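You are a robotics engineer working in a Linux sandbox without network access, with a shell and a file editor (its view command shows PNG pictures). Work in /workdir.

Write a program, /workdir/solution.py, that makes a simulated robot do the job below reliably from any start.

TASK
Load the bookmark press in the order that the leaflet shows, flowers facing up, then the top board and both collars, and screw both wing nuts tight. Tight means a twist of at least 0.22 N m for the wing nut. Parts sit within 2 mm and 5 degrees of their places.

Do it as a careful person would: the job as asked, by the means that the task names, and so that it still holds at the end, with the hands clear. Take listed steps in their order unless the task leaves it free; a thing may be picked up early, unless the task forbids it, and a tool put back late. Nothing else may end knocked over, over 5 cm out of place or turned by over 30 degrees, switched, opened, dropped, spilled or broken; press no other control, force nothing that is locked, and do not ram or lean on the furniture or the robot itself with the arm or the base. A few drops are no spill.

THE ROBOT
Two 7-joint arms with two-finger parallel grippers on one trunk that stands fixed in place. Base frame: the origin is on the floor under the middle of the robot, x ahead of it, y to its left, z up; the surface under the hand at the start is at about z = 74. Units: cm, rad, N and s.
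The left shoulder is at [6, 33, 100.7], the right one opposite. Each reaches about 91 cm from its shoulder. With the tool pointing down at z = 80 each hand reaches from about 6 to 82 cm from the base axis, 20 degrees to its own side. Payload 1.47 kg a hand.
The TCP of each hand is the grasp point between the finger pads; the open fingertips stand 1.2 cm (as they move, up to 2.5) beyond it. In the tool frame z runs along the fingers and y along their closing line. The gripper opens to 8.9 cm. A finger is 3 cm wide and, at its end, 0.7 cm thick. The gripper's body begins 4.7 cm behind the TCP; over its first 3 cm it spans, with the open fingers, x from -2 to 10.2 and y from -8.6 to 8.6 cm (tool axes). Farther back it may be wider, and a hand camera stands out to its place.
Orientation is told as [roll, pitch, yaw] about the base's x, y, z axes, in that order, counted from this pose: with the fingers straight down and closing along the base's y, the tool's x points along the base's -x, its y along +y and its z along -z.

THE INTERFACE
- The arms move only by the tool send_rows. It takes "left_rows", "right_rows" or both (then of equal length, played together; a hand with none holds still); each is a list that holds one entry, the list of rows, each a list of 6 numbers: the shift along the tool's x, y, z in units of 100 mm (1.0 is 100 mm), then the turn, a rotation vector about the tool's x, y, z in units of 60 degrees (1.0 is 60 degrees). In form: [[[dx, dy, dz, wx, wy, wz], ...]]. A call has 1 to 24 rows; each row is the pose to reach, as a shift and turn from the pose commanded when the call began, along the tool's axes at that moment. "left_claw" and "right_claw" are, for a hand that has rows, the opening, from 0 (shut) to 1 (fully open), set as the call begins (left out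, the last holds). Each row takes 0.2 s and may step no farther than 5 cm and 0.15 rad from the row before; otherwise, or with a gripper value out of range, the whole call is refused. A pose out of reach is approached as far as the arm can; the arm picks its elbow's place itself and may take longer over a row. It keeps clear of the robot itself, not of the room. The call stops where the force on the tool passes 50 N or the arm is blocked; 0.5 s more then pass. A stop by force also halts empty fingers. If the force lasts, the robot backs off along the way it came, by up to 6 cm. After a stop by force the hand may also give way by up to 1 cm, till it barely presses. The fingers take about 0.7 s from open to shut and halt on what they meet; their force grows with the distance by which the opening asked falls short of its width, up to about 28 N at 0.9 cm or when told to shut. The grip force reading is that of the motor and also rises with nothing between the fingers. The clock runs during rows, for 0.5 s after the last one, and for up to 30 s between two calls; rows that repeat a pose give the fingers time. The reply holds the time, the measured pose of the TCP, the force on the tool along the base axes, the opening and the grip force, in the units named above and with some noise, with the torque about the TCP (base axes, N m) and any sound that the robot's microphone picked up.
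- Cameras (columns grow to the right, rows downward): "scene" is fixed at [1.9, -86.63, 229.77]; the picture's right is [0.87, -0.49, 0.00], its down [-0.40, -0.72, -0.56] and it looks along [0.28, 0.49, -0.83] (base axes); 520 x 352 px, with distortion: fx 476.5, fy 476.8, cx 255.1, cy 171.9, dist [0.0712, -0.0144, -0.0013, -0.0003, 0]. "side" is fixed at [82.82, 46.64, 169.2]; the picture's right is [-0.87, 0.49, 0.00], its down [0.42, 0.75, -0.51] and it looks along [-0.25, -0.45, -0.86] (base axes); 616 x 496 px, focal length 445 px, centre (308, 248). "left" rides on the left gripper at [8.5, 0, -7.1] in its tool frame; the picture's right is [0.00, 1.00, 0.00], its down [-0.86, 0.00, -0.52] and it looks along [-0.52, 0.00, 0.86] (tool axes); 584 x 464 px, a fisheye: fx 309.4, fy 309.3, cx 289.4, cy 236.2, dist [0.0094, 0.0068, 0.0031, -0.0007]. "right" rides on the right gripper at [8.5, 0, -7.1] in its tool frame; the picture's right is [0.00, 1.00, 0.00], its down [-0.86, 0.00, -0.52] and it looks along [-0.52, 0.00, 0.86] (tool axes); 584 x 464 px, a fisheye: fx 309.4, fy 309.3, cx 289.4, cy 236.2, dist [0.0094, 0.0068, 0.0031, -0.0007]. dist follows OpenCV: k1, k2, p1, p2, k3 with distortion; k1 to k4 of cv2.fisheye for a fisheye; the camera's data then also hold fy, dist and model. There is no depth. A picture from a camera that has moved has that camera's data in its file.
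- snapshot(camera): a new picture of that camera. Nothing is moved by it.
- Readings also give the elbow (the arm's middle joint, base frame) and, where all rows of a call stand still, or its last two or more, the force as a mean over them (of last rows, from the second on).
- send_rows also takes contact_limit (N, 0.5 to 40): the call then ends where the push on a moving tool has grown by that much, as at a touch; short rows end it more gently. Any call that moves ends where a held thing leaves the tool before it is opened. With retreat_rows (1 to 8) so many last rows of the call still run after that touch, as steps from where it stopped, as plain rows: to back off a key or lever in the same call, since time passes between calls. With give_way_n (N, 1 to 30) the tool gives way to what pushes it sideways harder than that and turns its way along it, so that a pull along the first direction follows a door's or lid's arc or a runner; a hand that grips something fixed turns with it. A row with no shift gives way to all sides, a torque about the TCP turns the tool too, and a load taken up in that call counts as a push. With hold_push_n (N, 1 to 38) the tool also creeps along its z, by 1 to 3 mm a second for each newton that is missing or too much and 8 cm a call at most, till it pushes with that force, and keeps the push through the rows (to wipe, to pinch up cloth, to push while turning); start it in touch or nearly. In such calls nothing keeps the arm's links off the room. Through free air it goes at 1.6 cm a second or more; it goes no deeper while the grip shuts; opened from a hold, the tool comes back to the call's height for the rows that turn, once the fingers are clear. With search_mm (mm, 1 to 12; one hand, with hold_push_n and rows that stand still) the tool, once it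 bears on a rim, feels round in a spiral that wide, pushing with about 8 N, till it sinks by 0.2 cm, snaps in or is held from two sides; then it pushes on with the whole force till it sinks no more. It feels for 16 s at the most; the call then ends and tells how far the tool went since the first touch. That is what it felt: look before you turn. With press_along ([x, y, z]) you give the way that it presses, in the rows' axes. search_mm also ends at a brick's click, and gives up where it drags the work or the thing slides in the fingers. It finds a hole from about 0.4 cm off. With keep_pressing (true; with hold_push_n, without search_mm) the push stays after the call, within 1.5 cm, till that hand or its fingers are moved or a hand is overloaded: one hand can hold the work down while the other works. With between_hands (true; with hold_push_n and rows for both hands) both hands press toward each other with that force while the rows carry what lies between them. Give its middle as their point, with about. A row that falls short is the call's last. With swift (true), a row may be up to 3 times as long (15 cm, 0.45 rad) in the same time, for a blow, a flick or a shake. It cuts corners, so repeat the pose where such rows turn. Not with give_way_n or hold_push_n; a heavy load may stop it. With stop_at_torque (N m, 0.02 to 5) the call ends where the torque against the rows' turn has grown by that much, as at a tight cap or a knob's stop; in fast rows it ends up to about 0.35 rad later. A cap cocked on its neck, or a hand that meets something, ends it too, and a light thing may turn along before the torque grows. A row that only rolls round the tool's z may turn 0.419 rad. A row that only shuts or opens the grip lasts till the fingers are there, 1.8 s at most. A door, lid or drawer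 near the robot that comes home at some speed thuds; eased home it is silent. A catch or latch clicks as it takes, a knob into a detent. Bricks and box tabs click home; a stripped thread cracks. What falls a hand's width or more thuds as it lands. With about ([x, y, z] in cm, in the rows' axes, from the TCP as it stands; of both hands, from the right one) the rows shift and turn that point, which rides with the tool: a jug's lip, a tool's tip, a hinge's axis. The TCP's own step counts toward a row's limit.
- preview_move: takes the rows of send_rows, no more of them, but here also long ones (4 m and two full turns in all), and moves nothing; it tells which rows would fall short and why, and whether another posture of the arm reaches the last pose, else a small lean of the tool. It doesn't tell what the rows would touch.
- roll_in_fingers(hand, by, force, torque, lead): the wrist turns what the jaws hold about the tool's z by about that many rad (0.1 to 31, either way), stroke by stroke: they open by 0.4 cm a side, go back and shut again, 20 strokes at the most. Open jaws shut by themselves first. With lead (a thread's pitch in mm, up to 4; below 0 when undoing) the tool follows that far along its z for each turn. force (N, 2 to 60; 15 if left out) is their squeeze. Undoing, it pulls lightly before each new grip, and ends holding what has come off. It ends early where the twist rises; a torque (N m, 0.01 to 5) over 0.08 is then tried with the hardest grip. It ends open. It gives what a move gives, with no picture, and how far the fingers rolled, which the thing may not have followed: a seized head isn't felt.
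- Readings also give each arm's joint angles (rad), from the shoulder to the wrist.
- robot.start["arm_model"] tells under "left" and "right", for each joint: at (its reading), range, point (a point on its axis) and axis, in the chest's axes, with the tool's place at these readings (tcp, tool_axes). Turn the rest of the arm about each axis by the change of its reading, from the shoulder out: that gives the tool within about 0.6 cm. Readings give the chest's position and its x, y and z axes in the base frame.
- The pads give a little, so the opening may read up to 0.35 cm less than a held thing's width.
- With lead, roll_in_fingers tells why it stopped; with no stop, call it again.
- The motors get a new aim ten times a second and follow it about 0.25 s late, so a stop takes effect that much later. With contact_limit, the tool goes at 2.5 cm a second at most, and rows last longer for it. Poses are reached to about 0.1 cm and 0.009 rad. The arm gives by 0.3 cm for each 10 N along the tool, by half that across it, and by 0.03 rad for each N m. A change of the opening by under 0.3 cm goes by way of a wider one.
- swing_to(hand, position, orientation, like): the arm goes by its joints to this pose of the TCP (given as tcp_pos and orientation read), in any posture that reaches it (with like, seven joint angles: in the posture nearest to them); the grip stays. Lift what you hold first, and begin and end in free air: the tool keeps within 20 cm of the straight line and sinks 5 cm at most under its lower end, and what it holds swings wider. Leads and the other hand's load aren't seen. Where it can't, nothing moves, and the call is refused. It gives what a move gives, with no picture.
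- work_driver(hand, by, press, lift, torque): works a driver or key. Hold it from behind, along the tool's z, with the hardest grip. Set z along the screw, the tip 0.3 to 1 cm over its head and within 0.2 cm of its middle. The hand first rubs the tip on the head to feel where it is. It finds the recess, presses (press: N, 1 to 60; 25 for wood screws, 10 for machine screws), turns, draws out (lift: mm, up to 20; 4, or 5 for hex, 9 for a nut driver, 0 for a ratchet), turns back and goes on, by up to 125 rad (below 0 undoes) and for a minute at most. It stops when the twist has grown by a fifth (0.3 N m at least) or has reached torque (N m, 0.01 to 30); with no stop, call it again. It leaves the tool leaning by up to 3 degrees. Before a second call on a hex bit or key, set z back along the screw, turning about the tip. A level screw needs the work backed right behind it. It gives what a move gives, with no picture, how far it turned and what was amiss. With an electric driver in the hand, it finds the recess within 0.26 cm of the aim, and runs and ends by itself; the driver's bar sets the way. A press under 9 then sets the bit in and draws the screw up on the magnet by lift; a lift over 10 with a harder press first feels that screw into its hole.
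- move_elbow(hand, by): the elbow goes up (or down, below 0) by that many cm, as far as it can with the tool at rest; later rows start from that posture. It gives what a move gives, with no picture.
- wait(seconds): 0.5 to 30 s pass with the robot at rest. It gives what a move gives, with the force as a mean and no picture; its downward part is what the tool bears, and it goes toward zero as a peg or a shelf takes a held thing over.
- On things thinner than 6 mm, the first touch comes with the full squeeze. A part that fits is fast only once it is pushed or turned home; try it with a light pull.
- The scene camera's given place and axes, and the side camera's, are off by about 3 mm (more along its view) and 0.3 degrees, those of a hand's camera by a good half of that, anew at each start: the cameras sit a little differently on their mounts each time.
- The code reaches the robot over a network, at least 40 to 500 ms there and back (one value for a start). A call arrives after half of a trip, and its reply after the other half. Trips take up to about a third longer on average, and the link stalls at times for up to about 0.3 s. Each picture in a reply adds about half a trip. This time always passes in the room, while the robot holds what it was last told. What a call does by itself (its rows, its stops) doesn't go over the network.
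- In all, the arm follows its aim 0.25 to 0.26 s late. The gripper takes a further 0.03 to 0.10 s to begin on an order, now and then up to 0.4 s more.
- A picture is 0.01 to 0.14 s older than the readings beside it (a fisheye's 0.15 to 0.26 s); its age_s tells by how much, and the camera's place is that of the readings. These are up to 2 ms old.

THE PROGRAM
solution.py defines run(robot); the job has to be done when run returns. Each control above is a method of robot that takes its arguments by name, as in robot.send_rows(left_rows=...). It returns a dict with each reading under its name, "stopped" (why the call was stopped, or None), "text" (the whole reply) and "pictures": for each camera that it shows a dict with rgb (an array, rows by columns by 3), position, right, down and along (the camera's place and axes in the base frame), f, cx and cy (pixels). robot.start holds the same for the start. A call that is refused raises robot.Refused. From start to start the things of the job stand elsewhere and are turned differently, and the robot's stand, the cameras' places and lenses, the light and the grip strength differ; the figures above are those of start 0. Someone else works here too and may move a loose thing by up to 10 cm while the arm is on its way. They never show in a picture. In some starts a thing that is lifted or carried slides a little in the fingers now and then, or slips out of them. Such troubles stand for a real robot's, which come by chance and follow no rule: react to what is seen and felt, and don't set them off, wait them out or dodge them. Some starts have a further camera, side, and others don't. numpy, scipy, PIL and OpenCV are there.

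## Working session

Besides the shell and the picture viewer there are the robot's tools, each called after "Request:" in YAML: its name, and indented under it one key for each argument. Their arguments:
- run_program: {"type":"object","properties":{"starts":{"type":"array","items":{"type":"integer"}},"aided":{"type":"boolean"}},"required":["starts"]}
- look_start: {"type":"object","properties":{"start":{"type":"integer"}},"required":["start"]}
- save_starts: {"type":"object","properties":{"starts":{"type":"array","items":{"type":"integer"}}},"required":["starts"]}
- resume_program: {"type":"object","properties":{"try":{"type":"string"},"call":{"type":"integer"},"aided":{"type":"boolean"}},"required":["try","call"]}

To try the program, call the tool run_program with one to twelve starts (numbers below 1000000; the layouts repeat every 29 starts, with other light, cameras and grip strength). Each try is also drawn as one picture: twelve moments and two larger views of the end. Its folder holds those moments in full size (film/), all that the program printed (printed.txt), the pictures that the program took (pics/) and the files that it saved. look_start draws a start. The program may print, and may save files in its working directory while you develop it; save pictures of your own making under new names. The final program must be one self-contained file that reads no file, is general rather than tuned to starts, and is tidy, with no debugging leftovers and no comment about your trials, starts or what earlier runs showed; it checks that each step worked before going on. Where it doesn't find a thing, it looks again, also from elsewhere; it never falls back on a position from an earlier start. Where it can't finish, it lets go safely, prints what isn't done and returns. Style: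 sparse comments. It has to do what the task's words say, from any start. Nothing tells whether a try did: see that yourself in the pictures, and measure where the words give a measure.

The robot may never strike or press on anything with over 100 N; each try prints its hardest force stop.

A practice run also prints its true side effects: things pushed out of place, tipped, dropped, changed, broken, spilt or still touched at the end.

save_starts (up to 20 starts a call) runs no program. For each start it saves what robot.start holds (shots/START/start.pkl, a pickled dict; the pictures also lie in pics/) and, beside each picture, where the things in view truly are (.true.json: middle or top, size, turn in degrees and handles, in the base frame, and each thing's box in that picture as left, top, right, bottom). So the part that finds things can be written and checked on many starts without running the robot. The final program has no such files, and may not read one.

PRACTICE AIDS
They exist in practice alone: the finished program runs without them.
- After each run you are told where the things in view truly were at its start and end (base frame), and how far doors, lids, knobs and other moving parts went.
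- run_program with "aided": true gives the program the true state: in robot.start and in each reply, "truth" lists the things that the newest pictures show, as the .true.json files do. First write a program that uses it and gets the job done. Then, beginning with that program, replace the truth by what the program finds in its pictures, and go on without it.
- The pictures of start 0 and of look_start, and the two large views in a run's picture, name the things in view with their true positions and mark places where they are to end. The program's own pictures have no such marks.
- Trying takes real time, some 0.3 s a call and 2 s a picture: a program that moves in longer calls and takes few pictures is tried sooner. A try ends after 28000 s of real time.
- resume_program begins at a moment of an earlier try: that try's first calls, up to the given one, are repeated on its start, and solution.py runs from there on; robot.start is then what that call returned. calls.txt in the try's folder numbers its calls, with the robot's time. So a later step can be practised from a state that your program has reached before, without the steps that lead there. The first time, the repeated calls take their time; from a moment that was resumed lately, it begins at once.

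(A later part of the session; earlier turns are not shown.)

Request:
run_program:
  starts: [30,31,32,33,34,35,36,37,38,39,40,41]
  aided: true

```text
start 30: the program ran to its end; ended at 79 s after 44 calls; force stops 0; side effects: none; picture: runs/006_start30/film.png
truly, at the start (base frame, cm): press base middle [62.5, 11.7, 77.6], turned 9.0 degrees; felt pad middle [58.8, 36.0, 75.4], turned -82.0 degrees; pink blotter middle [51.0, -22.0, 75.3], turned -91.0 degrees; corrugated card middle [42.6, 33.7, 75.4], turned -82.0 degrees; white blotter middle [50.7, 34.9, 75.3], turned -82.0 degrees; corrugated card middle [59.2, -22.1, 75.4], turned -91.0 degrees; blue blotter middle [42.8, -21.9, 75.3], turned -91.0 degrees; felt pad middle [67.4, -22.2, 75.4], turned -91.0 degrees; top board middle [70.3, 43.9, 75.8], turned 61.0 degrees; brass collar middle [39.8, -5.0, 74.5], turned -176.0 degrees; brass collar middle [43.6, 7.7, 74.5], turned -95.0 degrees; wing nut middle [39.3, 4.2, 75.0], turned 97.0 degrees; wing nut middle [63.2, -0.8, 75.0], turned -119.0 degrees; layer rest middle [54.8, 35.4, 74.6], turned -82.0 degrees; layer rest middle [55.1, -22.0, 74.6], turned -91.0 degrees
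truly, at the end (base frame, cm): press base middle [62.5, 11.7, 77.6], turned 9.0 degrees; felt pad middle [58.8, 36.0, 75.4], turned -82.0 degrees; pink blotter middle [51.0, -22.0, 75.3], turned -91.0 degrees; corrugated card middle [42.6, 33.7, 75.4], turned -82.0 degrees; white blotter middle [50.7, 34.9, 75.3], turned -82.0 degrees; corrugated card middle [59.2, -22.1, 75.4], turned -91.0 degrees; blue blotter middle [42.8, -21.9, 75.3], turned -91.0 degrees; felt pad middle [67.4, -22.2, 75.4], turned -91.0 degrees; top board middle [70.3, 43.9, 75.8], turned 61.0 degrees; brass collar middle [39.8, -5.0, 74.5], turned -176.0 degrees; brass collar middle [43.6, 7.7, 74.5], turned -95.0 degrees; wing nut middle [39.3, 4.2, 75.0], turned 97.0 degrees; wing nut middle [70.0, -2.4, 75.0], turned -107.0 degrees; layer rest middle [54.8, 35.4, 74.6], turned -82.0 degrees
71, -0.384, 0.841, 0.663] tw 0.39
left [ 47.   9. 104.] 0.3 None m 18.3 [0.093, -0.094, 0.436, 1.939, -0.007, 1.203, 0.531] tw 0.53
left [60.6 12.4 88. ] 0.15 None m 12.7 [0.04, 0.49, 0.389, 1.677, -0.215, 1.012, 0.653] tw 0.52
left [62.5 11.7 86.5] 0.14 None m 11.1 [0.063, 0.583, 0.372, 1.578, -0.232, 1.028, 0.66] tw 0.52
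left [62.6 11.8 88. ] 0.11 None m 10.6 [0.063, 0.562, 0.375, 1.564, -0.222, 1.061, 0.654] tw 0.52
left [68.3 43.6 88. ] 0.22 None m 8.0 [-0.255, 0.641, 0.113, 1.4, -0.073, 1.108, 0.929] tw 0.90
left [70.3 43.9 82.5] 0.14 None m 6.9 [-0.23, 0.777, 0.096, 1.332, -0.086, 1.037, 0.948] tw 0.90
left [70.4 43.8 88. ] 0.14 None m 6.0 [-0.229, 0.712, 0.096, 1.279, -0.075, 1.152, 0.941] tw 0.90
left [41.9  8.8 88. ] 0.18 None m 27.2 [0.033, -0.005, 0.555, 2.313, 0.003, 0.833, -0.002] tw 0.00
left [43.6  7.7 82.5] 0.14 None m 26.6 [0.063, 0.194, 0.534, 2.286, -0.154, 0.693, 0.112] tw 0.00
left [43.6  7.6 88. ] 0.28 None m 25.3 [0.047, 0.073, 0.557, 2.227, -0.052, 0.852, 0.04] tw -0.00
left [37.8  5.5 88. ] 0.09 None m 28.4 [0.103, -0.058, 0.607, 2.365, 0.044, 0.82, -0.768] tw -0.74
left [39.3  4.2 82.5] 0.13 None m 27.9 [0.051, 0.166, 0.663, 2.337, -0.162, 0.682, -0.621] tw -0.74
left [36.2  4.2 92. ] 0.36 None m 27.1 [0.052, -0.147, 0.689, 2.297, 0.113, 0.962, -0.782] tw -0.69
left [ 27.  46. 102.] 0.38 None m 33.8 [-0.661, -0.826, 0.066, 2.56, 0.052, 1.407, -0.077] tw -0.00
right [ 47. -36. 104.] 0.32 None m 23.6 [-0.3, -0.314, 0.201, 2.171, 0.077, 1.18, -0.133] tw 0.07
right [ 66. -36. 104.] 0.31 None m 16.9 [-0.276, 0.093, 0.222, 1.883, 0.01, 0.721, -0.065] tw 0.05
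right [ 64.  -9. 104.] 0.07 None m 13.6 [0.103, 0.225, 0.379, 1.717, -0.372, 0.833, 0.656] tw -0.39
right [ 47.  -9. 104.] 0.01 None m 18.3 [0.112, -0.094, 0.424, 1.95, -0.016, 1.189, 0.543] tw -0.53
right [38.3 -6.3 88. ] 0.26 None m 28.5 [0.223, -0.058, 0.463, 2.367, 0.031, 0.831, -0.028] tw 0.00
right [39.8 -5.  82.5] 0.07 None m 28.0 [0.236, 0.143, 0.459, 2.337, -0.103, 0.684, 0.077] tw 0.00
right [39.8 -5.  88. ] 0.2 None m 26.5 [0.223, 0.021, 0.469, 2.29, -0.016, 0.836, 0.01] tw -0.00
right [61.5 -1.8 88. ] 0.17 None m 7.6 [0.195, 0.693, 0.449, 1.372, -0.302, 1.145, -0.386] tw 0.55
right [63.2 -0.8 82.5] 0.13 None m 6.5 [0.239, 0.827, 0.412, 1.306, -0.346, 1.073, -0.377] tw 0.55
right [60.1 -0.7 92. ] 0.12 None m 7.3 [0.222, 0.632, 0.454, 1.358, -0.284, 1.213, -0.375] tw 0.53
right [ 27. -46. 102.] 0.28 None m 33.8 [-0.469, -0.826, -0.056, 2.546, -0.042, 1.424, 0.054] tw 0.00

start 31: the program ran to its end; ended at 66 s after 44 calls; force stops 0; side effects: none; picture: runs/006_start31/film.png
truly, at the start (base frame, cm): press base middle [64.1, -2.7, 77.6], turned -107.0 degrees; felt pad middle [64.8, 24.2, 75.4], turned -87.0 degrees; pink blotter middle [59.8, -31.7, 75.3], turned -82.0 degrees; corrugated card middle [48.5, 23.4, 75.4], turned -87.0 degrees; white blotter middle [56.6, 23.8, 75.3], turned -87.0 degrees; corrugated card middle [67.9, -30.5, 75.4], turned -82.0 degrees; blue blotter middle [51.7, -32.8, 75.3], turned -82.0 degrees; felt pad middle [76.0, -29.4, 75.4], turned -82.0 degrees; top board middle [73.0, 24.7, 75.8], turned -87.0 degrees; brass collar middle [48.8, 7.0, 74.5], turned 128.0 degrees; brass collar middle [48.2, -12.3, 74.5], turned -104.0 degrees; wing nut middle [79.9, -8.2, 75.0], turned 11.0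 degrees; wing nut middle [46.5, -1.9, 75.0], turned 33.0 degrees; layer rest middle [60.7, 24.0, 74.6], turned -87.0 degrees; layer rest middle [63.9, -31.1, 74.6], turned -82.0 degrees
truly, at the end (base frame, cm): press base middle [64.1, -2.7, 77.6], turned -107.0 degrees; felt pad middle [64.8, 24.2, 75.4], turned -87.0 degrees; pink blotter middle [59.8, -31.7, 75.3], turned -82.0 degrees; corrugated card middle [48.5, 23.4, 75.4], turned -87.0 degrees; white blotter middle [56.6, 23.8, 75.3], turned -87.0 degrees; corrugated card middle [67.9, -30.5, 75.4], turned -82.0 degrees; blue blotter middle [51.7, -32.8, 75.3], turned -82.0 degrees; felt pad middle [76.0, -29.4, 75.4], turned -82.0 degrees; top board middle [73.0, 24.7, 75.8], turned -87.0 degrees; brass collar middle [48.8, 7.0, 74.5], turned 128.0 degrees; brass collar middle [48.2, -12.3, 74.5], turned -104.0 degrees; wing nut middle [79.9, -8.2, 75.0], turned 11.0 degrees; wing nut middle [46.5, -1.9, 75.0], turned 33.0 degrees
7, 0.822, 0.651] tw 0.39
left [ 47.   9. 104.] 0.13 None m 18.3 [0.119, -0.093, 0.421, 1.944, -0.019, 1.194, 0.539] tw 0.53
left [71.  24.9 88. ] 0.14 None m 5.7 [-0.147, 0.768, 0.417, 1.246, -0.304, 1.19, -1.237] tw -1.40
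left [73.  24.7 82.5] 0.13 None m 4.6 [-0.103, 0.909, 0.384, 1.147, -0.335, 1.145, -1.234] tw -1.40
left [73.  24.7 88. ] 0.25 None m 3.7 [-0.099, 0.86, 0.393, 1.075, -0.314, 1.26, -1.253] tw -1.39
left [47.1  8.  88. ] 0.19 None m 22.7 [0.12, 0.159, 0.436, 2.124, -0.084, 0.88, 0.059] tw 0.00
left [48.8  7.  82.5] 0.14 None m 21.9 [0.161, 0.323, 0.403, 2.1, -0.19, 0.749, 0.14] tw 0.00
left [45.8  6.9 92. ] 0.2 None m 21.9 [0.14, 0.084, 0.454, 2.096, -0.049, 0.967, 0.073] tw 0.03
left [ 27.  46. 102.] 0.28 None m 33.8 [-0.405, -0.827, -0.113, 2.555, -0.082, 1.41, 0.079] tw -0.00
right [ 47. -36. 104.] 0.28 None m 23.6 [-0.312, -0.316, 0.202, 2.176, 0.08, 1.178, -0.14] tw 0.07
right [ 66. -36. 104.] 0.41 None m 16.9 [-0.283, 0.094, 0.232, 1.874, 0.003, 0.726, -0.059] tw 0.05
right [ 64.  -9. 104.] 0.3 None m 13.6 [0.106, 0.236, 0.382, 1.705, -0.382, 0.843, 0.665] tw -0.39
right [ 47.  -9. 104.] 0.23 None m 18.3 [0.105, -0.101, 0.426, 1.957, -0.01, 1.19, 0.534] tw -0.53
right [62.3 -3.6 88. ] 0.09 None m 7.7 [0.119, 0.714, 0.52, 1.365, -0.365, 1.161, -0.597] tw 0.79
right [64.1 -2.7 86.5] 0.06 None m 6.0 [0.161, 0.803, 0.499, 1.253, -0.384, 1.182, -0.6] tw 0.79
right [64.1 -2.7 88. ] 0.06 None m 5.6 [0.162, 0.789, 0.503, 1.234, -0.375, 1.211, -0.607] tw 0.80
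right [ 46.4 -13.2  88. ] 0.32 None m 25.6 [-0.031, 0.056, 0.489, 2.262, -0.03, 0.827, 0.026] tw 0.00
right [ 48.2 -12.3  82.5] 0.15 None m 24.9 [0.002, 0.234, 0.461, 2.22, -0.161, 0.717, 0.115] tw 0.00
right [ 48.2 -12.3  88. ] 0.17 None m 23.7 [-0.017, 0.12, 0.482, 2.173, -0.075, 0.862, 0.054] tw 0.00
right [ 73.9 -10.2  88. ] 0.22 None m 3.5 [0.133, 0.89, 0.351, 1.056, -0.307, 1.091, 0.138] tw 0.00
right [75.8 -9.6 82.5] 0.16 None m 2.2 [0.166, 1.052, 0.323, 0.922, -0.319, 1.056, 0.126] tw 0.00
right [75.8 -9.6 88. ] 0.09 None m 1.5 [0.178, 1.007, 0.326, 0.838, -0.298, 1.182, 0.106] tw 0.00
right [44.9 -3.1 88. ] 0.16 None m 21.7 [0.105, 0.209, 0.576, 2.087, -0.148, 0.885, 0.19] tw -0.08
right [46.5 -1.9 82.5] 0.09 None m 20.9 [0.157, 0.374, 0.524, 2.054, -0.267, 0.778, 0.265] tw -0.08
right [43.6 -1.9 92. ] 0.17 None m 20.7 [0.12, 0.129, 0.595, 2.051, -0.091, 0.986, 0.185] tw -0.12
right [ 27. -46. 102.] 0.37 None m 33.8 [-0.431, -0.826, -0.098, 2.559, -0.068, 1.408, 0.066] tw 0.00

start 32: the program ran to its end; ended at 63 s after 44 calls; force stops 0; side effects: none; picture: runs/006_start32/film.png
truly, at the start (base frame, cm): press base middle [37.5, 16.4, 77.6], turned 162.0 degrees; felt pad middle [55.2, 38.7, 75.4], turned -111.0 degrees; pink blotter middle [48.1, -10.5, 75.3], turned -80.0 degrees; corrugated card middle [39.8, 44.6, 75.4], turned -111.0 degrees; white blotter middle [47.5, 41.7, 75.3], turned -111.0 degrees; corrugated card middle [56.2, -9.2, 75.4], turned -80.0 degrees; blue blotter middle [40.1, -11.9, 75.3], turned -80.0 degrees; felt pad middle [64.3, -7.8, 75.4], turned -80.0 degrees; top board middle [62.8, 35.8, 75.8], turned -111.0 degrees; brass collar middle [65.1, 13.4, 74.5], turned 87.0 degrees; brass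 collar middle [62.1, 9.3, 74.5], turned -58.0 degrees; wing nut middle [70.1, 10.8, 75.0], turned 47.0 degrees; wing nut middle [72.4, -5.4, 75.0], turned 82.0 degrees; layer rest middle [52.2, -9.8, 74.6], turned -80.0 degrees; layer rest middle [51.3, 40.2, 74.6], turned -111.0 degrees
truly, at the end (base frame, cm): press base middle [37.5, 16.4, 77.6], turned 162.0 degrees; felt pad middle [55.2, 38.7, 75.4], turned -111.0 degrees; pink blotter middle [48.1, -10.5, 75.3], turned -80.0 degrees; corrugated card middle [39.8, 44.6, 75.4], turned -111.0 degrees; white blotter middle [47.5, 41.7, 75.3], turned -111.0 degrees; corrugated card middle [56.2, -9.2, 75.4], turned -80.0 degrees; blue blotter middle [40.1, -11.9, 75.3], turned -80.0 degrees; felt pad middle [64.3, -7.8, 75.4], turned -80.0 degrees; top board middle [62.8, 35.8, 75.8], turned -111.0 degrees; brass collar middle [65.1, 13.4, 74.5], turned 87.0 degrees; brass collar middle [62.1, 9.3, 74.5], turned -58.0 degrees; wing nut middle [70.1, 10.8, 75.0], turned 47.0 degrees; wing nut middle [72.4, -5.4, 75.0], turned 82.0 degrees; layer rest middle [51.3, 40.2, 74.6], turned -111.0 degrees
, 0.386, 1.717, -0.375, 0.838, 0.653] tw 0.39
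left [ 47.   9. 104.] 0.35 None m 18.3 [0.103, -0.103, 0.433, 1.96, -0.012, 1.189, 0.541] tw 0.53
left [35.7 17.3 88. ] 0.43 None m 36.2 [0.115, -0.339, 0.375, 2.628, 0.173, 0.834, 0.042] tw 0.17
left [37.5 16.4 86.5] 0.17 None m 35.0 [0.096, -0.237, 0.398, 2.588, 0.126, 0.782, 0.072] tw 0.17
left [37.4 16.2 88. ] 0.21 None m 34.3 [0.099, -0.278, 0.386, 2.573, 0.136, 0.838, 0.058] tw 0.17
left [60.8 35.7 88. ] 0.37 None m 16.1 [-0.162, 0.356, 0.12, 1.848, -0.054, 0.937, 1.192] tw 1.16
left [62.8 35.8 82.5] 0.21 None m 15.2 [-0.147, 0.499, 0.11, 1.792, -0.072, 0.853, 1.196] tw 1.16
left [63.  35.9 88. ] 0.17 None m 14.0 [-0.148, 0.417, 0.112, 1.749, -0.056, 0.979, 1.183] tw 1.15
left [63.2 14.  88. ] 0.27 None m 10.9 [-0.028, 0.567, 0.447, 1.569, -0.272, 1.068, 0.173] tw 0.00
left [65.1 13.4 82.5] 0.22 None m 9.8 [0.012, 0.71, 0.407, 1.51, -0.314, 0.986, 0.187] tw 0.00
left [65.1 13.2 88. ] 0.26 None m 8.8 [0.007, 0.634, 0.424, 1.457, -0.276, 1.11, 0.162] tw 0.00
left [60.3 10.1 88. ] 0.12 None m 12.2 [0.019, 0.524, 0.466, 1.646, -0.262, 1.037, 0.169] tw 0.00
left [62.1  9.3 82.5] 0.19 None m 11.2 [0.035, 0.667, 0.456, 1.593, -0.337, 0.962, 0.204] tw 0.00
left [62.   9.5 88. ] 0.14 None m 10.3 [0.026, 0.593, 0.476, 1.543, -0.293, 1.079, 0.175] tw 0.00
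left [68.2 11.5 88. ] 0.35 None m 5.4 [0.202, 0.763, 0.206, 1.211, -0.155, 1.183, 1.223] tw 1.15
left [70.1 10.8 82.5] 0.13 None m 4.3 [0.223, 0.895, 0.187, 1.131, -0.162, 1.127, 1.232] tw 1.15
left [67.2 10.8 92. ] 0.24 None m 5.2 [0.222, 0.679, 0.199, 1.227, -0.133, 1.248, 1.241] tw 1.17
left [ 27.  46. 102.] 0.41 None m 33.8 [-0.267, -0.838, -0.215, 2.546, -0.157, 1.426, 0.164] tw -0.00
right [ 47. -36. 104.] 0.37 None m 23.6 [-0.314, -0.304, 0.204, 2.155, 0.08, 1.189, -0.143] tw 0.07
right [ 66. -36. 104.] 0.5 None m 16.9 [-0.286, 0.08, 0.234, 1.901, 0.0, 0.712, -0.051] tw 0.05
right [ 64.  -9. 104.] 0.13 None m 13.6 [0.091, 0.229, 0.396, 1.71, -0.382, 0.841, 0.661] tw -0.39
right [ 47.  -9. 104.] 0.22 None m 18.3 [0.093, -0.096, 0.443, 1.946, -0.007, 1.196, 0.538] tw -0.53
right [66.8 -7.7 88. ] 0.41 None m 6.7 [0.106, 0.744, 0.424, 1.307, -0.323, 1.105, 0.168] tw 0.00
right [68.6 -7.  82.5] 0.19 None m 5.6 [0.141, 0.866, 0.391, 1.246, -0.347, 1.042, 0.175] tw 0.00
right [65.5 -7.1 92. ] 0.28 None m 6.7 [0.119, 0.658, 0.429, 1.311, -0.286, 1.18, 0.171] tw -0.02
right [ 27. -46. 102.] 0.19 None m 33.8 [-0.49, -0.815, -0.04, 2.548, -0.031, 1.412, 0.037] tw 0.00

start 33: the program ran to its end; ended at 63 s after 45 calls; force stops 0; side effects: none; picture: runs/006_start33/film.png
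truly, at the start (base frame, cm): press base middle [45.7, 11.3, 77.6], turned 179.0 degrees; felt pad middle [59.4, 37.1, 75.4], turned -90.0 degrees; pink blotter middle [46.3, -20.9, 75.3], turned -104.0 degrees; corrugated card middle [43.0, 37.0, 75.4], turned -90.0 degrees; white blotter middle [51.2, 37.1, 75.3], turned -90.0 degrees; corrugated card middle [54.3, -22.9, 75.4], turned -104.0 degrees; blue blotter middle [38.4, -18.9, 75.3], turned -104.0 degrees; felt pad middle [62.3, -24.9, 75.4], turned -104.0 degrees; top board middle [67.6, 37.1, 75.8], turned -90.0 degrees; brass collar middle [77.8, 27.6, 74.5], turned 76.0 degrees; brass collar middle [62.3, 2.7, 74.5], turned 87.0 degrees; wing nut middle [75.6, 8.6, 75.0], turned -165.0 degrees; wing nut middle [71.5, 2.9, 75.0], turned 103.0 degrees; layer rest middle [50.3, -21.9, 74.6], turned -104.0 degrees; layer rest middle [55.3, 37.1, 74.6], turned -90.0 degrees
truly, at the end (base frame, cm): press base middle [45.7, 11.3, 77.6], turned 179.0 degrees; felt pad middle [59.4, 37.1, 75.4], turned -90.0 degrees; pink blotter middle [46.3, -20.9, 75.3], turned -104.0 degrees; corrugated card middle [43.0, 37.0, 75.4], turned -90.0 degrees; white blotter middle [51.2, 37.1, 75.3], turned -90.0 degrees; corrugated card middle [54.3, -22.9, 75.4], turned -104.0 degrees; blue blotter middle [38.4, -18.9, 75.3], turned -104.0 degrees; felt pad middle [62.3, -24.9, 75.4], turned -104.0 degrees; top board middle [67.6, 37.1, 75.8], turned -90.0 degrees; brass collar middle [77.8, 27.6, 74.5], turned 76.0 degrees; brass collar middle [62.3, 2.7, 74.5], turned 87.0 degrees; wing nut middle [75.6, 8.6, 75.0], turned -165.0 degrees; wing nut middle [71.5, 2.9, 75.0], turned 103.0 degrees; layer rest middle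 [55.3, 37.1, 74.6], turned -90.0 degrees; layer rest middle [50.3, -21.9, 74.6], turned -104.0 degrees
.103, -0.098, 0.438, 1.957, -0.014, 1.183, 0.543] tw 0.53
left [43.9 12.3 88. ] 0.21 None m 27.3 [0.091, -0.009, 0.407, 2.313, 0.005, 0.841, 0.482] tw 0.48
left [45.7 11.3 86.5] 0.12 None m 25.8 [0.098, 0.093, 0.407, 2.257, -0.052, 0.798, 0.522] tw 0.48
left [45.8 11.2 88. ] 0.14 None m 25.3 [0.096, 0.061, 0.408, 2.246, -0.033, 0.836, 0.508] tw 0.48
left [65.6 37.  88. ] 0.12 None m 11.4 [-0.126, 0.51, 0.072, 1.607, -0.04, 1.026, 1.529] tw 1.50
left [67.6 37.1 82.5] 0.18 None m 10.4 [-0.115, 0.642, 0.061, 1.56, -0.045, 0.941, 1.531] tw 1.50
left [67.4 37.2 88. ] 0.09 None m 9.6 [-0.112, 0.574, 0.058, 1.501, -0.037, 1.066, 1.524] tw 1.50
left [71.7 28.1 88. ] 0.07 None m 6.6 [-0.173, 0.735, 0.374, 1.297, -0.283, 1.117, 0.15] tw 0.00
left [73.7 27.9 82.5] 0.08 None m 5.5 [-0.145, 0.867, 0.346, 1.229, -0.3, 1.042, 0.15] tw 0.00
left [73.7 27.8 88. ] 0.14 None m 4.7 [-0.14, 0.815, 0.353, 1.157, -0.276, 1.164, 0.131] tw 0.00
left [60.5  3.6 88. ] 0.25 None m 9.2 [0.106, 0.639, 0.518, 1.482, -0.335, 1.11, 0.199] tw 0.00
left [62.3  2.7 82.5] 0.29 None m 8.2 [0.162, 0.791, 0.469, 1.398, -0.386, 1.047, 0.208] tw 0.00
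left [62.4  2.6 88. ] 0.22 None m 7.1 [0.164, 0.728, 0.485, 1.332, -0.349, 1.164, 0.183] tw -0.00
left [69.8 10.6 88. ] 0.28 None m 4.9 [0.052, 0.806, 0.457, 1.206, -0.358, 1.154, 0.182] tw 0.00
left [71.7 10.  82.5] 0.33 None m 3.7 [0.108, 0.984, 0.419, 1.035, -0.38, 1.148, 0.155] tw 0.00
left [72.  10.1 88. ] 0.16 None m 2.5 [0.119, 0.932, 0.426, 0.963, -0.354, 1.265, 0.136] tw -0.01
left [66.   5.4 88. ] 0.26 None m 6.6 [0.113, 0.737, 0.469, 1.326, -0.353, 1.105, 0.192] tw 0.00
left [67.8  4.6 82.5] 0.27 None m 5.4 [0.169, 0.902, 0.429, 1.189, -0.382, 1.08, 0.182] tw 0.00
left [64.9  4.4 92. ] 0.22 None m 6.0 [0.115, 0.707, 0.51, 1.269, -0.351, 1.204, 0.197] tw 0.02
left [ 27.  46. 102.] 0.4 None m 33.8 [-0.536, -0.836, -0.01, 2.567, -0.002, 1.408, 0.01] tw -0.00
right [ 47. -36. 104.] 0.11 None m 23.6 [-0.305, -0.314, 0.202, 2.168, 0.079, 1.189, -0.14] tw 0.07
right [ 66. -36. 104.] 0.27 None m 16.9 [-0.279, 0.091, 0.227, 1.89, 0.007, 0.709, -0.063] tw 0.05
right [ 64.  -9. 104.] 0.23 None m 13.6 [0.101, 0.234, 0.382, 1.698, -0.372, 0.85, 0.653] tw -0.39
right [ 47.  -9. 104.] 0.17 None m 18.3 [0.106, -0.093, 0.426, 1.953, -0.01, 1.183, 0.538] tw -0.53
right [44. -9. 92.] 0.3 None m 26.5 [0.131, -0.079, 0.452, 2.29, -0.024, 0.834, 0.602] tw -0.56
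right [ 27. -46. 102.] 0.36 None m 33.8 [-0.318, -0.827, -0.169, 2.539, -0.126, 1.426, 0.131] tw 0.00

start 34: the program ran to its end; ended at 84 s after 44 calls; force stops 0; side effects: none; picture: runs/006_start34/film.png
truly, at the start (base frame, cm): press base middle [45.4, -8.1, 77.6], turned -67.0 degrees; felt pad middle [65.4, 17.4, 75.4], turned -94.0 degrees; pink blotter middle [58.5, -39.2, 75.3], turned -96.0 degrees; corrugated card middle [49.1, 18.6, 75.4], turned -94.0 degrees; white blotter middle [57.2, 18.0, 75.3], turned -94.0 degrees; corrugated card middle [66.6, -40.1, 75.4], turned -96.0 degrees; blue blotter middle [50.3, -38.3, 75.3], turned -96.0 degrees; felt pad middle [74.8, -41.0, 75.4], turned -96.0 degrees; top board middle [88.1, 21.3, 74.6], turned 29.0 degrees; brass collar middle [67.6, -17.2, 74.5], turned 20.0 degrees; brass collar middle [60.2, -11.6, 74.5], turned -163.0 degrees; wing nut middle [73.2, -8.6, 75.0], turned 6.0 degrees; wing nut middle [78.6, -25.3, 75.0], turned -154.0 degrees; layer rest middle [62.5, -39.7, 74.6], turned -96.0 degrees; layer rest middle [61.3, 17.7, 74.6], turned -94.0 degrees
truly, at the end (base frame, cm): press base middle [45.4, -8.1, 77.6], turned -67.0 degrees; felt pad middle [65.4, 17.4, 75.4], turned -94.0 degrees; pink blotter middle [58.5, -39.2, 75.3], turned -96.0 degrees; corrugated card middle [49.1, 18.6, 75.4], turned -94.0 degrees; white blotter middle [57.2, 18.0, 75.3], turned -94.0 degrees; corrugated card middle [66.6, -40.1, 75.4], turned -96.0 degrees; blue blotter middle [50.3, -38.3, 75.3], turned -96.0 degrees; felt pad middle [74.8, -41.0, 75.4], turned -96.0 degrees; top board middle [88.1, 21.3, 74.6], turned 29.0 degrees; brass collar middle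 [67.6, -17.2, 74.5], turned 20.0 degrees; brass collar middle [60.2, -11.6, 74.5], turned -163.0 degrees; wing nut middle [73.2, -8.6, 75.0], turned 6.0 degrees; wing nut middle [78.6, -25.3, 75.0], turned -154.0 degrees
39
left [ 47.   9. 104.] 0.07 None m 18.3 [0.087, -0.089, 0.445, 1.941, -0.009, 1.196, 0.536] tw 0.53
left [81.6 22.2 88. ] 0.11 None m 2.5 [-0.012, 0.969, 0.298, 0.958, -0.297, 0.946, 0.117] tw 0.00
left [83.6 21.9 82.4] 0.1 None m 1.0 [0.03, 1.157, 0.276, 0.771, -0.298, 0.939, 0.101] tw 0.00
left [80.5 21.9 92. ] 0.16 None m 2.9 [-0.007, 0.89, 0.295, 0.984, -0.272, 0.997, 0.119] tw 0.00
left [ 27.  46. 102.] 0.42 None m 33.8 [-0.543, -0.833, -0.002, 2.552, 0.0, 1.424, 0.012] tw -0.00
right [ 47. -36. 104.] 0.12 None m 23.6 [-0.309, -0.318, 0.201, 2.171, 0.087, 1.185, -0.147] tw 0.07
right [ 66. -36. 104.] 0.16 None m 16.9 [-0.281, 0.094, 0.234, 1.885, -0.003, 0.71, -0.052] tw 0.05
right [ 64.  -9. 104.] 0.17 None m 13.6 [0.094, 0.223, 0.386, 1.716, -0.374, 0.841, 0.654] tw -0.39
right [ 47.  -9. 104.] 0.11 None m 18.3 [0.103, -0.087, 0.433, 1.941, -0.016, 1.194, 0.541] tw -0.53
right [43.7 -9.2 88. ] 0.12 None m 26.0 [0.171, 0.045, 0.394, 2.264, -0.023, 0.84, -1.396] tw 1.41
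right [45.4 -8.1 86.5] 0.12 None m 24.5 [0.18, 0.136, 0.391, 2.206, -0.07, 0.813, -1.353] tw 1.41
right [45.3 -8.1 88. ] 0.1 None m 24.1 [0.176, 0.105, 0.394, 2.187, -0.052, 0.86, -1.365] tw 1.40
right [ 65.7 -17.7  88. ] 0.12 None m 9.6 [0.162, 0.574, 0.115, 1.503, -0.066, 1.066, 0.037] tw 0.00
right [ 67.6 -17.2  82.5] 0.14 None m 8.5 [0.173, 0.71, 0.103, 1.447, -0.082, 0.983, 0.044] tw 0.00
right [ 67.6 -17.3  88. ] 0.08 None m 7.7 [0.171, 0.644, 0.108, 1.389, -0.073, 1.107, 0.037] tw 0.00
right [ 58.3 -12.3  88. ] 0.1 None m 14.8 [0.232, 0.401, 0.164, 1.773, -0.079, 0.976, 0.058] tw 0.00
right [ 60.2 -11.6  82.5] 0.05 None m 13.8 [0.244, 0.539, 0.154, 1.735, -0.103, 0.874, 0.063] tw 0.00
right [ 60.2 -11.6  88. ] 0.14 None m 12.9 [0.241, 0.464, 0.162, 1.681, -0.087, 1.002, 0.054] tw 0.00
right [ 67.5 -10.7  88. ] 0.13 None m 7.1 [0.251, 0.682, 0.138, 1.344, -0.103, 1.077, 0.056] tw 0.00
right [ 69.3 -10.   82.5] 0.09 None m 6.0 [0.262, 0.819, 0.131, 1.274, -0.11, 1.004, 0.058] tw 0.00
right [69.3 -9.9 88. ] 0.06 None m 5.2 [0.262, 0.761, 0.136, 1.213, -0.101, 1.122, 0.052] tw -0.00
right [ 72.5 -25.9  88. ] 0.08 None m 5.7 [0.066, 0.737, 0.059, 1.246, -0.045, 1.108, 0.023] tw 0.00
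right [ 74.5 -25.7  82.5] 0.11 None m 4.5 [0.073, 0.887, 0.054, 1.15, -0.049, 1.052, 0.024] tw 0.00
right [ 71.6 -25.8  92. ] 0.09 None m 5.7 [0.072, 0.665, 0.061, 1.251, -0.042, 1.175, 0.028] tw -0.01
right [ 27. -46. 102.] 0.11 None m 33.8 [-0.281, -0.836, -0.192, 2.546, -0.141, 1.426, 0.157] tw 0.00

start 35: the program ran to its end; ended at 68 s after 44 calls; force stops 0; side effects: none; picture: runs/006_start35/film.png
truly, at the start (base frame, cm): press base middle [37.9, 9.0, 77.6], turned 33.0 degrees; felt pad middle [55.6, 37.1, 75.4], turned -72.0 degrees; pink blotter middle [54.5, -24.8, 75.3], turned -76.0 degrees; corrugated card middle [40.0, 31.9, 75.4], turned -72.0 degrees; white blotter middle [47.8, 34.5, 75.3], turned -72.0 degrees; corrugated card middle [62.5, -22.8, 75.4], turned -76.0 degrees; blue blotter middle [46.6, -26.8, 75.3], turned -76.0 degrees; felt pad middle [70.4, -20.9, 75.4], turned -76.0 degrees; top board middle [81.9, 42.8, 74.6], turned -76.0 degrees; brass collar middle [66.0, 19.6, 74.5], turned -19.0 degrees; brass collar middle [69.9, 2.9, 74.5], turned 56.0 degrees; wing nut middle [66.0, 7.9, 75.0], turned 40.0 degrees; wing nut middle [71.6, -3.5, 75.0], turned 148.0 degrees; layer rest middle [58.5, -23.8, 74.6], turned -76.0 degrees; layer rest middle [51.7, 35.8, 74.6], turned -72.0 degrees
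truly, at the end (base frame, cm): press base middle [37.9, 9.0, 77.6], turned 33.0 degrees; felt pad middle [55.6, 37.1, 75.4], turned -72.0 degrees; pink blotter middle [54.5, -24.8, 75.3], turned -76.0 degrees; corrugated card middle [40.0, 31.9, 75.4], turned -72.0 degrees; white blotter middle [47.8, 34.5, 75.3], turned -72.0 degrees; corrugated card middle [62.5, -22.8, 75.4], turned -76.0 degrees; blue blotter middle [46.6, -26.8, 75.3], turned -76.0 degrees; felt pad middle [70.4, -20.9, 75.4], turned -76.0 degrees; top board middle [81.9, 42.8, 74.6], turned -76.0 degrees; brass collar middle [66.0, 19.6, 74.5], turned -19.0 degrees; brass collar middle [69.9, 2.9, 74.5], turned 56.0 degrees; wing nut middle [66.0, 7.9, 75.0], turned 40.0 degrees; wing nut middle [71.6, -3.5, 75.0], turned 148.0 degrees; layer rest middle [51.7, 35.8, 74.6], turned -72.0 degrees
3.6 [0.098, 0.223, 0.384, 1.719, -0.38, 0.836, 0.66] tw 0.39
left [ 47.   9. 104.] 0.17 None m 18.3 [0.099, -0.093, 0.429, 1.946, -0.012, 1.194, 0.538] tw 0.53
left [36.3 10.2 88. ] 0.2 None m 32.3 [0.065, -0.209, 0.572, 2.501, 0.157, 0.829, 1.091] tw 1.22
left [37.9  9.  86.5] 0.11 None m 30.9 [0.044, -0.091, 0.6, 2.445, 0.077, 0.775, 1.168] tw 1.22
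left [37.9  8.9 88. ] 0.09 None m 30.2 [0.047, -0.127, 0.593, 2.424, 0.099, 0.827, 1.15] tw 1.23
left [75.8 42.  88. ] 0.37 None m 3.6 [-0.279, 0.859, 0.274, 1.07, -0.229, 1.134, 0.105] tw 0.00
left [77.7 42.3 82.5] 0.16 None m 2.3 [-0.255, 1.018, 0.25, 0.951, -0.239, 1.094, 0.094] tw 0.00
left [77.6 42.3 88. ] 0.13 None m 1.7 [-0.248, 0.972, 0.251, 0.871, -0.223, 1.218, 0.08] tw -0.00
left [64. 20. 88.] 0.14 None m 11.6 [-0.126, 0.543, 0.429, 1.609, -0.248, 1.049, 0.155] tw 0.00
left [66.  19.6 82.5] 0.06 None m 10.6 [-0.084, 0.672, 0.387, 1.564, -0.298, 0.958, 0.182] tw 0.00
left [66.  19.6 88. ] 0.3 None m 9.8 [-0.093, 0.599, 0.405, 1.508, -0.26, 1.08, 0.152] tw 0.00
left [68.1  3.8 88. ] 0.11 None m 2.7 [0.236, 0.93, 0.408, 0.955, -0.335, 1.314, 0.138] tw 0.00
left [69.9  2.9 82.5] 0.18 None m 1.5 [0.281, 1.091, 0.38, 0.817, -0.349, 1.285, 0.119] tw 0.00
left [69.8  2.8 88. ] 0.03 None m 0.7 [0.309, 1.075, 0.377, 0.677, -0.33, 1.431, 0.096] tw -0.00
left [64.2  8.7 88. ] 0.15 None m 8.2 [0.201, 0.639, 0.265, 1.419, -0.176, 1.108, 1.199] tw 1.09
left [66.   7.9 82.5] 0.09 None m 7.1 [0.229, 0.785, 0.243, 1.335, -0.199, 1.049, 1.197] tw 1.09
left [63.   7.8 92. ] 0.2 None m 7.8 [0.223, 0.586, 0.262, 1.391, -0.157, 1.187, 1.197] tw 1.11
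left [ 27.  46. 102.] 0.36 None m 33.8 [-0.255, -0.86, -0.218, 2.56, -0.159, 1.431, 0.18] tw -0.00
right [ 47. -36. 104.] 0.24 None m 23.6 [-0.325, -0.316, 0.216, 2.175, 0.086, 1.182, -0.15] tw 0.07
right [ 66. -36. 104.] 0.35 None m 16.9 [-0.293, 0.099, 0.251, 1.873, -0.01, 0.721, -0.044] tw 0.05
right [ 64.  -9. 104.] 0.15 None m 13.6 [0.084, 0.223, 0.4, 1.721, -0.38, 0.836, 0.661] tw -0.39
right [ 47.  -9. 104.] 0.16 None m 18.3 [0.089, -0.093, 0.443, 1.951, -0.012, 1.185, 0.539] tw -0.53
right [66. -6. 88.] 0.31 None m 6.7 [0.126, 0.733, 0.433, 1.316, -0.326, 1.114, 0.171] tw 0.00
right [67.9 -5.2 82.5] 0.2 None m 5.6 [0.168, 0.874, 0.401, 1.229, -0.351, 1.054, 0.176] tw 0.00
right [64.8 -5.1 92. ] 0.24 None m 6.5 [0.15, 0.677, 0.438, 1.288, -0.291, 1.187, 0.178] tw -0.02
right [ 27. -46. 102.] 0.19 None m 33.8 [-0.489, -0.822, -0.047, 2.557, -0.037, 1.405, 0.031] tw 0.00

start 36: the program ran to its end; ended at 66 s after 45 calls; force stops 0; side effects: none; picture: runs/006_start36/film.png
truly, at the start (base frame, cm): press base middle [57.7, 8.8, 77.6], turned 155.0 degrees; felt pad middle [69.5, 36.2, 75.4], turned -96.0 degrees; pink blotter middle [58.6, -18.6, 75.3], turned -113.0 degrees; corrugated card middle [53.2, 37.9, 75.4], turned -96.0 degrees; white blotter middle [61.3, 37.0, 75.3], turned -96.0 degrees; corrugated card middle [66.2, -21.8, 75.4], turned -113.0 degrees; blue blotter middle [51.0, -15.5, 75.3], turned -113.0 degrees; felt pad middle [73.8, -24.9, 75.4], turned -113.0 degrees; top board middle [83.4, 25.9, 75.3], turned 92.0 degrees; brass collar middle [60.1, 21.8, 74.5], turned 66.0 degrees; brass collar middle [81.0, 3.3, 74.5], turned -56.0 degrees; wing nut middle [53.0, 21.6, 75.0], turned 148.0 degrees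; wing nut middle [74.7, 13.5, 75.0], turned -11.0 degrees; layer rest middle [62.4, -20.2, 74.6], turned -113.0 degrees
truly, at the end (base frame, cm): press base middle [57.7, 8.8, 77.6], turned 155.0 degrees; felt pad middle [69.5, 36.2, 75.4], turned -96.0 degrees; pink blotter middle [58.6, -18.6, 75.3], turned -113.0 degrees; corrugated card middle [53.2, 37.9, 75.4], turned -96.0 degrees; white blotter middle [61.3, 37.0, 75.3], turned -96.0 degrees; corrugated card middle [66.2, -21.8, 75.4], turned -113.0 degrees; blue blotter middle [51.0, -15.5, 75.3], turned -113.0 degrees; felt pad middle [73.8, -24.9, 75.4], turned -113.0 degrees; top board middle [83.4, 25.9, 75.3], turned 92.0 degrees; brass collar middle [60.1, 21.8, 74.5], turned 66.0 degrees; brass collar middle [81.0, 3.3, 74.5], turned -56.0 degrees; wing nut middle [53.0, 21.6, 75.0], turned 148.0 degrees; wing nut middle [74.7, 13.5, 75.0], turned -11.0 degrees
29, 1.948, -0.016, 1.192, 0.543] tw 0.53
left [55.9  9.6 88. ] 0.15 None m 15.9 [0.028, 0.391, 0.459, 1.836, -0.206, 0.963, 0.134] tw 0.00
left [57.7  8.8 86.5] 0.06 None m 14.3 [0.059, 0.478, 0.44, 1.752, -0.237, 0.967, 0.161] tw 0.00
left [57.7  8.8 88. ] 0.11 None m 13.9 [0.058, 0.459, 0.445, 1.733, -0.225, 1.004, 0.152] tw 0.00
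left [77.2 26.5 88. ] 0.09 None m 2.4 [-0.037, 0.929, 0.257, 0.951, -0.222, 1.185, 0.086] tw 0.00
left [79.2 26.3 82.5] 0.11 None m 1.1 [-0.002, 1.11, 0.23, 0.777, -0.23, 1.168, 0.082] tw 0.00
left [79.3 26.3 88. ] 0.07 None m 0.5 [0.014, 1.093, 0.229, 0.649, -0.218, 1.309, 0.068] tw 0.00
left [58.1 22.2 88. ] 0.23 None m 17.7 [-0.145, 0.321, 0.38, 1.909, -0.147, 0.939, 0.099] tw 0.00
left [60.1 21.8 82.5] 0.14 None m 16.8 [-0.106, 0.468, 0.346, 1.876, -0.208, 0.834, 0.141] tw 0.00
left [60.  21.8 88. ] 0.08 None m 15.8 [-0.119, 0.382, 0.365, 1.826, -0.162, 0.963, 0.112] tw 0.00
left [75.   5.7 88. ] 0.01 None m 3.5 [0.192, 0.913, 0.335, 1.045, -0.316, 0.979, 0.136] tw 0.00
left [76.8  5.  82.4] 0.09 None m 2.1 [0.227, 1.079, 0.309, 0.906, -0.325, 0.944, 0.126] tw 0.00
left [76.8  5.  88. ] 0.09 None m 1.5 [0.239, 1.028, 0.314, 0.833, -0.304, 1.065, 0.11] tw -0.00
left [51.1 22.1 88. ] 0.16 None m 24.3 [-0.241, 0.099, 0.485, 2.203, -0.063, 0.852, -0.274] tw -0.32
left [53.  21.6 82.5] 0.12 None m 23.6 [-0.202, 0.279, 0.45, 2.162, -0.18, 0.735, -0.187] tw -0.32
left [53.1 21.5 88. ] 0.1 None m 22.3 [-0.218, 0.176, 0.473, 2.115, -0.105, 0.873, -0.239] tw -0.32
left [68.8 15.2 88. ] 0.13 None m 7.2 [0.031, 0.698, 0.356, 1.349, -0.26, 1.087, 0.143] tw 0.00
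left [70.8 14.6 82.5] 0.11 None m 6.1 [0.056, 0.84, 0.332, 1.271, -0.281, 1.025, 0.133] tw 0.00
left [67.7 14.6 92. ] 0.11 None m 7.2 [0.033, 0.634, 0.365, 1.346, -0.227, 1.152, 0.127] tw 0.00
left [ 27.  46. 102.] 0.3 None m 33.8 [-0.506, -0.838, -0.028, 2.557, -0.026, 1.421, 0.03] tw -0.00
right [ 47. -36. 104.] 0.04 None m 23.6 [-0.3, -0.312, 0.195, 2.168, 0.075, 1.185, -0.136] tw 0.07
right [ 66. -36. 104.] 0.11 None m 16.9 [-0.274, 0.096, 0.223, 1.883, 0.01, 0.717, -0.059] tw 0.05
right [ 64.  -9. 104.] 0.2 None m 13.6 [0.106, 0.22, 0.377, 1.723, -0.382, 0.838, 0.665] tw -0.39
right [ 47.  -9. 104.] 0.16 None m 18.3 [0.106, -0.093, 0.422, 1.946, -0.007, 1.189, 0.527] tw -0.53
right [44.1 -9.1 92. ] 0.06 None m 26.4 [0.129, -0.075, 0.443, 2.285, -0.021, 0.838, 0.583] tw -0.56
right [ 27. -46. 102.] 0.13 None m 33.8 [-0.318, -0.836, -0.162, 2.546, -0.127, 1.429, 0.141] tw 0.00

start 37: the program ran to its end; ended at 70 s after 44 calls; force stops 0; side effects: none; picture: runs/006_start37/film.png
truly, at the start (base frame, cm): press base middle [35.6, -5.5, 77.6], turned 178.0 degrees; felt pad middle [63.9, 21.7, 75.4], turned -95.0 degrees; pink blotter middle [50.4, -37.3, 75.3], turned -86.0 degrees; corrugated card middle [47.5, 23.0, 75.4], turned -95.0 degrees; white blotter middle [55.7, 22.3, 75.3], turned -95.0 degrees; corrugated card middle [58.6, -36.8, 75.4], turned -86.0 degrees; blue blotter middle [42.3, -37.8, 75.3], turned -86.0 degrees; felt pad middle [66.8, -36.3, 75.4], turned -86.0 degrees; top board middle [72.1, 21.0, 75.8], turned -95.0 degrees; brass collar middle [60.5, -9.3, 74.5], turned -161.0 degrees; brass collar middle [50.1, -14.5, 74.5], turned -33.0 degrees; wing nut middle [68.4, -1.3, 75.0], turned 23.0 degrees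; wing nut middle [54.9, -1.3, 75.0], turned 141.0 degrees; layer rest middle [54.5, -37.0, 74.6], turned -86.0 degrees; layer rest middle [59.8, 22.0, 74.6], turned -95.0 degrees
truly, at the end (base frame, cm): press base middle [35.6, -5.5, 77.6], turned 178.0 degrees; felt pad middle [63.9, 21.7, 75.4], turned -95.0 degrees; pink blotter middle [50.4, -37.3, 75.3], turned -86.0 degrees; corrugated card middle [47.5, 23.0, 75.4], turned -95.0 degrees; white blotter middle [55.7, 22.3, 75.3], turned -95.0 degrees; corrugated card middle [58.6, -36.8, 75.4], turned -86.0 degrees; blue blotter middle [42.3, -37.8, 75.3], turned -86.0 degrees; felt pad middle [66.8, -36.3, 75.4], turned -86.0 degrees; top board middle [72.1, 21.0, 75.8], turned -95.0 degrees; brass collar middle [60.5, -9.3, 74.5], turned -161.0 degrees; brass collar middle [50.1, -14.5, 74.5], turned -33.0 degrees; wing nut middle [68.4, -1.3, 75.0], turned 23.0 degrees; wing nut middle [54.9, -1.3, 75.0], turned 141.0 degrees; layer rest middle [54.5, -37.0, 74.6], turned -86.0 degrees
9
left [ 47.   9. 104.] 0.09 None m 18.3 [0.096, -0.093, 0.44, 1.948, -0.017, 1.187, 0.539] tw 0.53
left [70.1 21.4 88. ] 0.18 None m 6.1 [-0.122, 0.759, 0.459, 1.272, -0.332, 1.189, -1.302] tw -1.48
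left [72.1 21.  82.5] 0.22 None m 4.9 [-0.079, 0.901, 0.426, 1.185, -0.368, 1.127, -1.304] tw -1.48
left [69.  20.8 92. ] 0.15 None m 6.1 [-0.115, 0.691, 0.466, 1.258, -0.311, 1.262, -1.309] tw -1.47
left [ 27.  46. 102.] 0.28 None m 33.8 [-0.714, -0.833, 0.117, 2.56, 0.091, 1.412, -0.094] tw -0.00
right [ 47. -36. 104.] 0.2 None m 23.6 [-0.323, -0.323, 0.22, 2.178, 0.084, 1.178, -0.141] tw 0.07
right [ 66. -36. 104.] 0.12 None m 16.9 [-0.295, 0.099, 0.246, 1.881, 0.003, 0.714, -0.065] tw 0.05
right [ 64.  -9. 104.] 0.16 None m 13.6 [0.089, 0.223, 0.394, 1.721, -0.38, 0.836, 0.661] tw -0.39
right [ 47.  -9. 104.] 0.25 None m 18.3 [0.093, -0.091, 0.44, 1.943, -0.016, 1.19, 0.538] tw -0.53
right [34.1 -6.9 88. ] 0.26 None m 31.8 [0.206, -0.187, 0.541, 2.475, 0.129, 0.833, 0.691] tw -0.78
right [35.6 -5.5 86.5] 0.15 None m 30.4 [0.19, -0.077, 0.56, 2.431, 0.058, 0.775, 0.738] tw -0.78
right [35.5 -5.4 88. ] 0.06 None m 29.9 [0.192, -0.108, 0.555, 2.412, 0.079, 0.824, 0.723] tw -0.78
right [ 58.7 -10.1  88. ] 0.33 None m 13.6 [0.014, 0.471, 0.463, 1.726, -0.241, 1.005, 0.154] tw 0.00
right [60.5 -9.3 82.5] 0.09 None m 12.6 [0.065, 0.614, 0.421, 1.667, -0.298, 0.923, 0.188] tw 0.00
right [60.5 -9.2 88. ] 0.17 None m 11.6 [0.058, 0.539, 0.442, 1.613, -0.257, 1.045, 0.164] tw -0.00
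right [ 48.3 -15.3  88. ] 0.15 None m 24.8 [-0.091, 0.087, 0.492, 2.218, -0.058, 0.845, 0.037] tw 0.00
right [ 50.1 -14.5  82.5] 0.23 None m 24.1 [-0.059, 0.258, 0.461, 2.187, -0.164, 0.731, 0.119] tw 0.00
right [ 50.2 -14.6  88. ] 0.22 None m 22.8 [-0.073, 0.154, 0.483, 2.143, -0.087, 0.866, 0.068] tw -0.00
right [66.6 -2.2 88. ] 0.09 None m 3.3 [0.258, 0.878, 0.389, 1.042, -0.311, 1.274, 0.206] tw -0.07
right [68.4 -1.3 82.5] 0.12 None m 2.2 [0.297, 1.035, 0.36, 0.92, -0.326, 1.234, 0.195] tw -0.07
right [68.4 -1.3 88. ] 0.2 None m 1.4 [0.309, 0.99, 0.361, 0.833, -0.307, 1.358, 0.178] tw -0.07
right [53.2 -2.4 88. ] 0.09 None m 14.7 [0.323, 0.415, 0.291, 1.772, -0.143, 0.983, 1.349] tw -1.26
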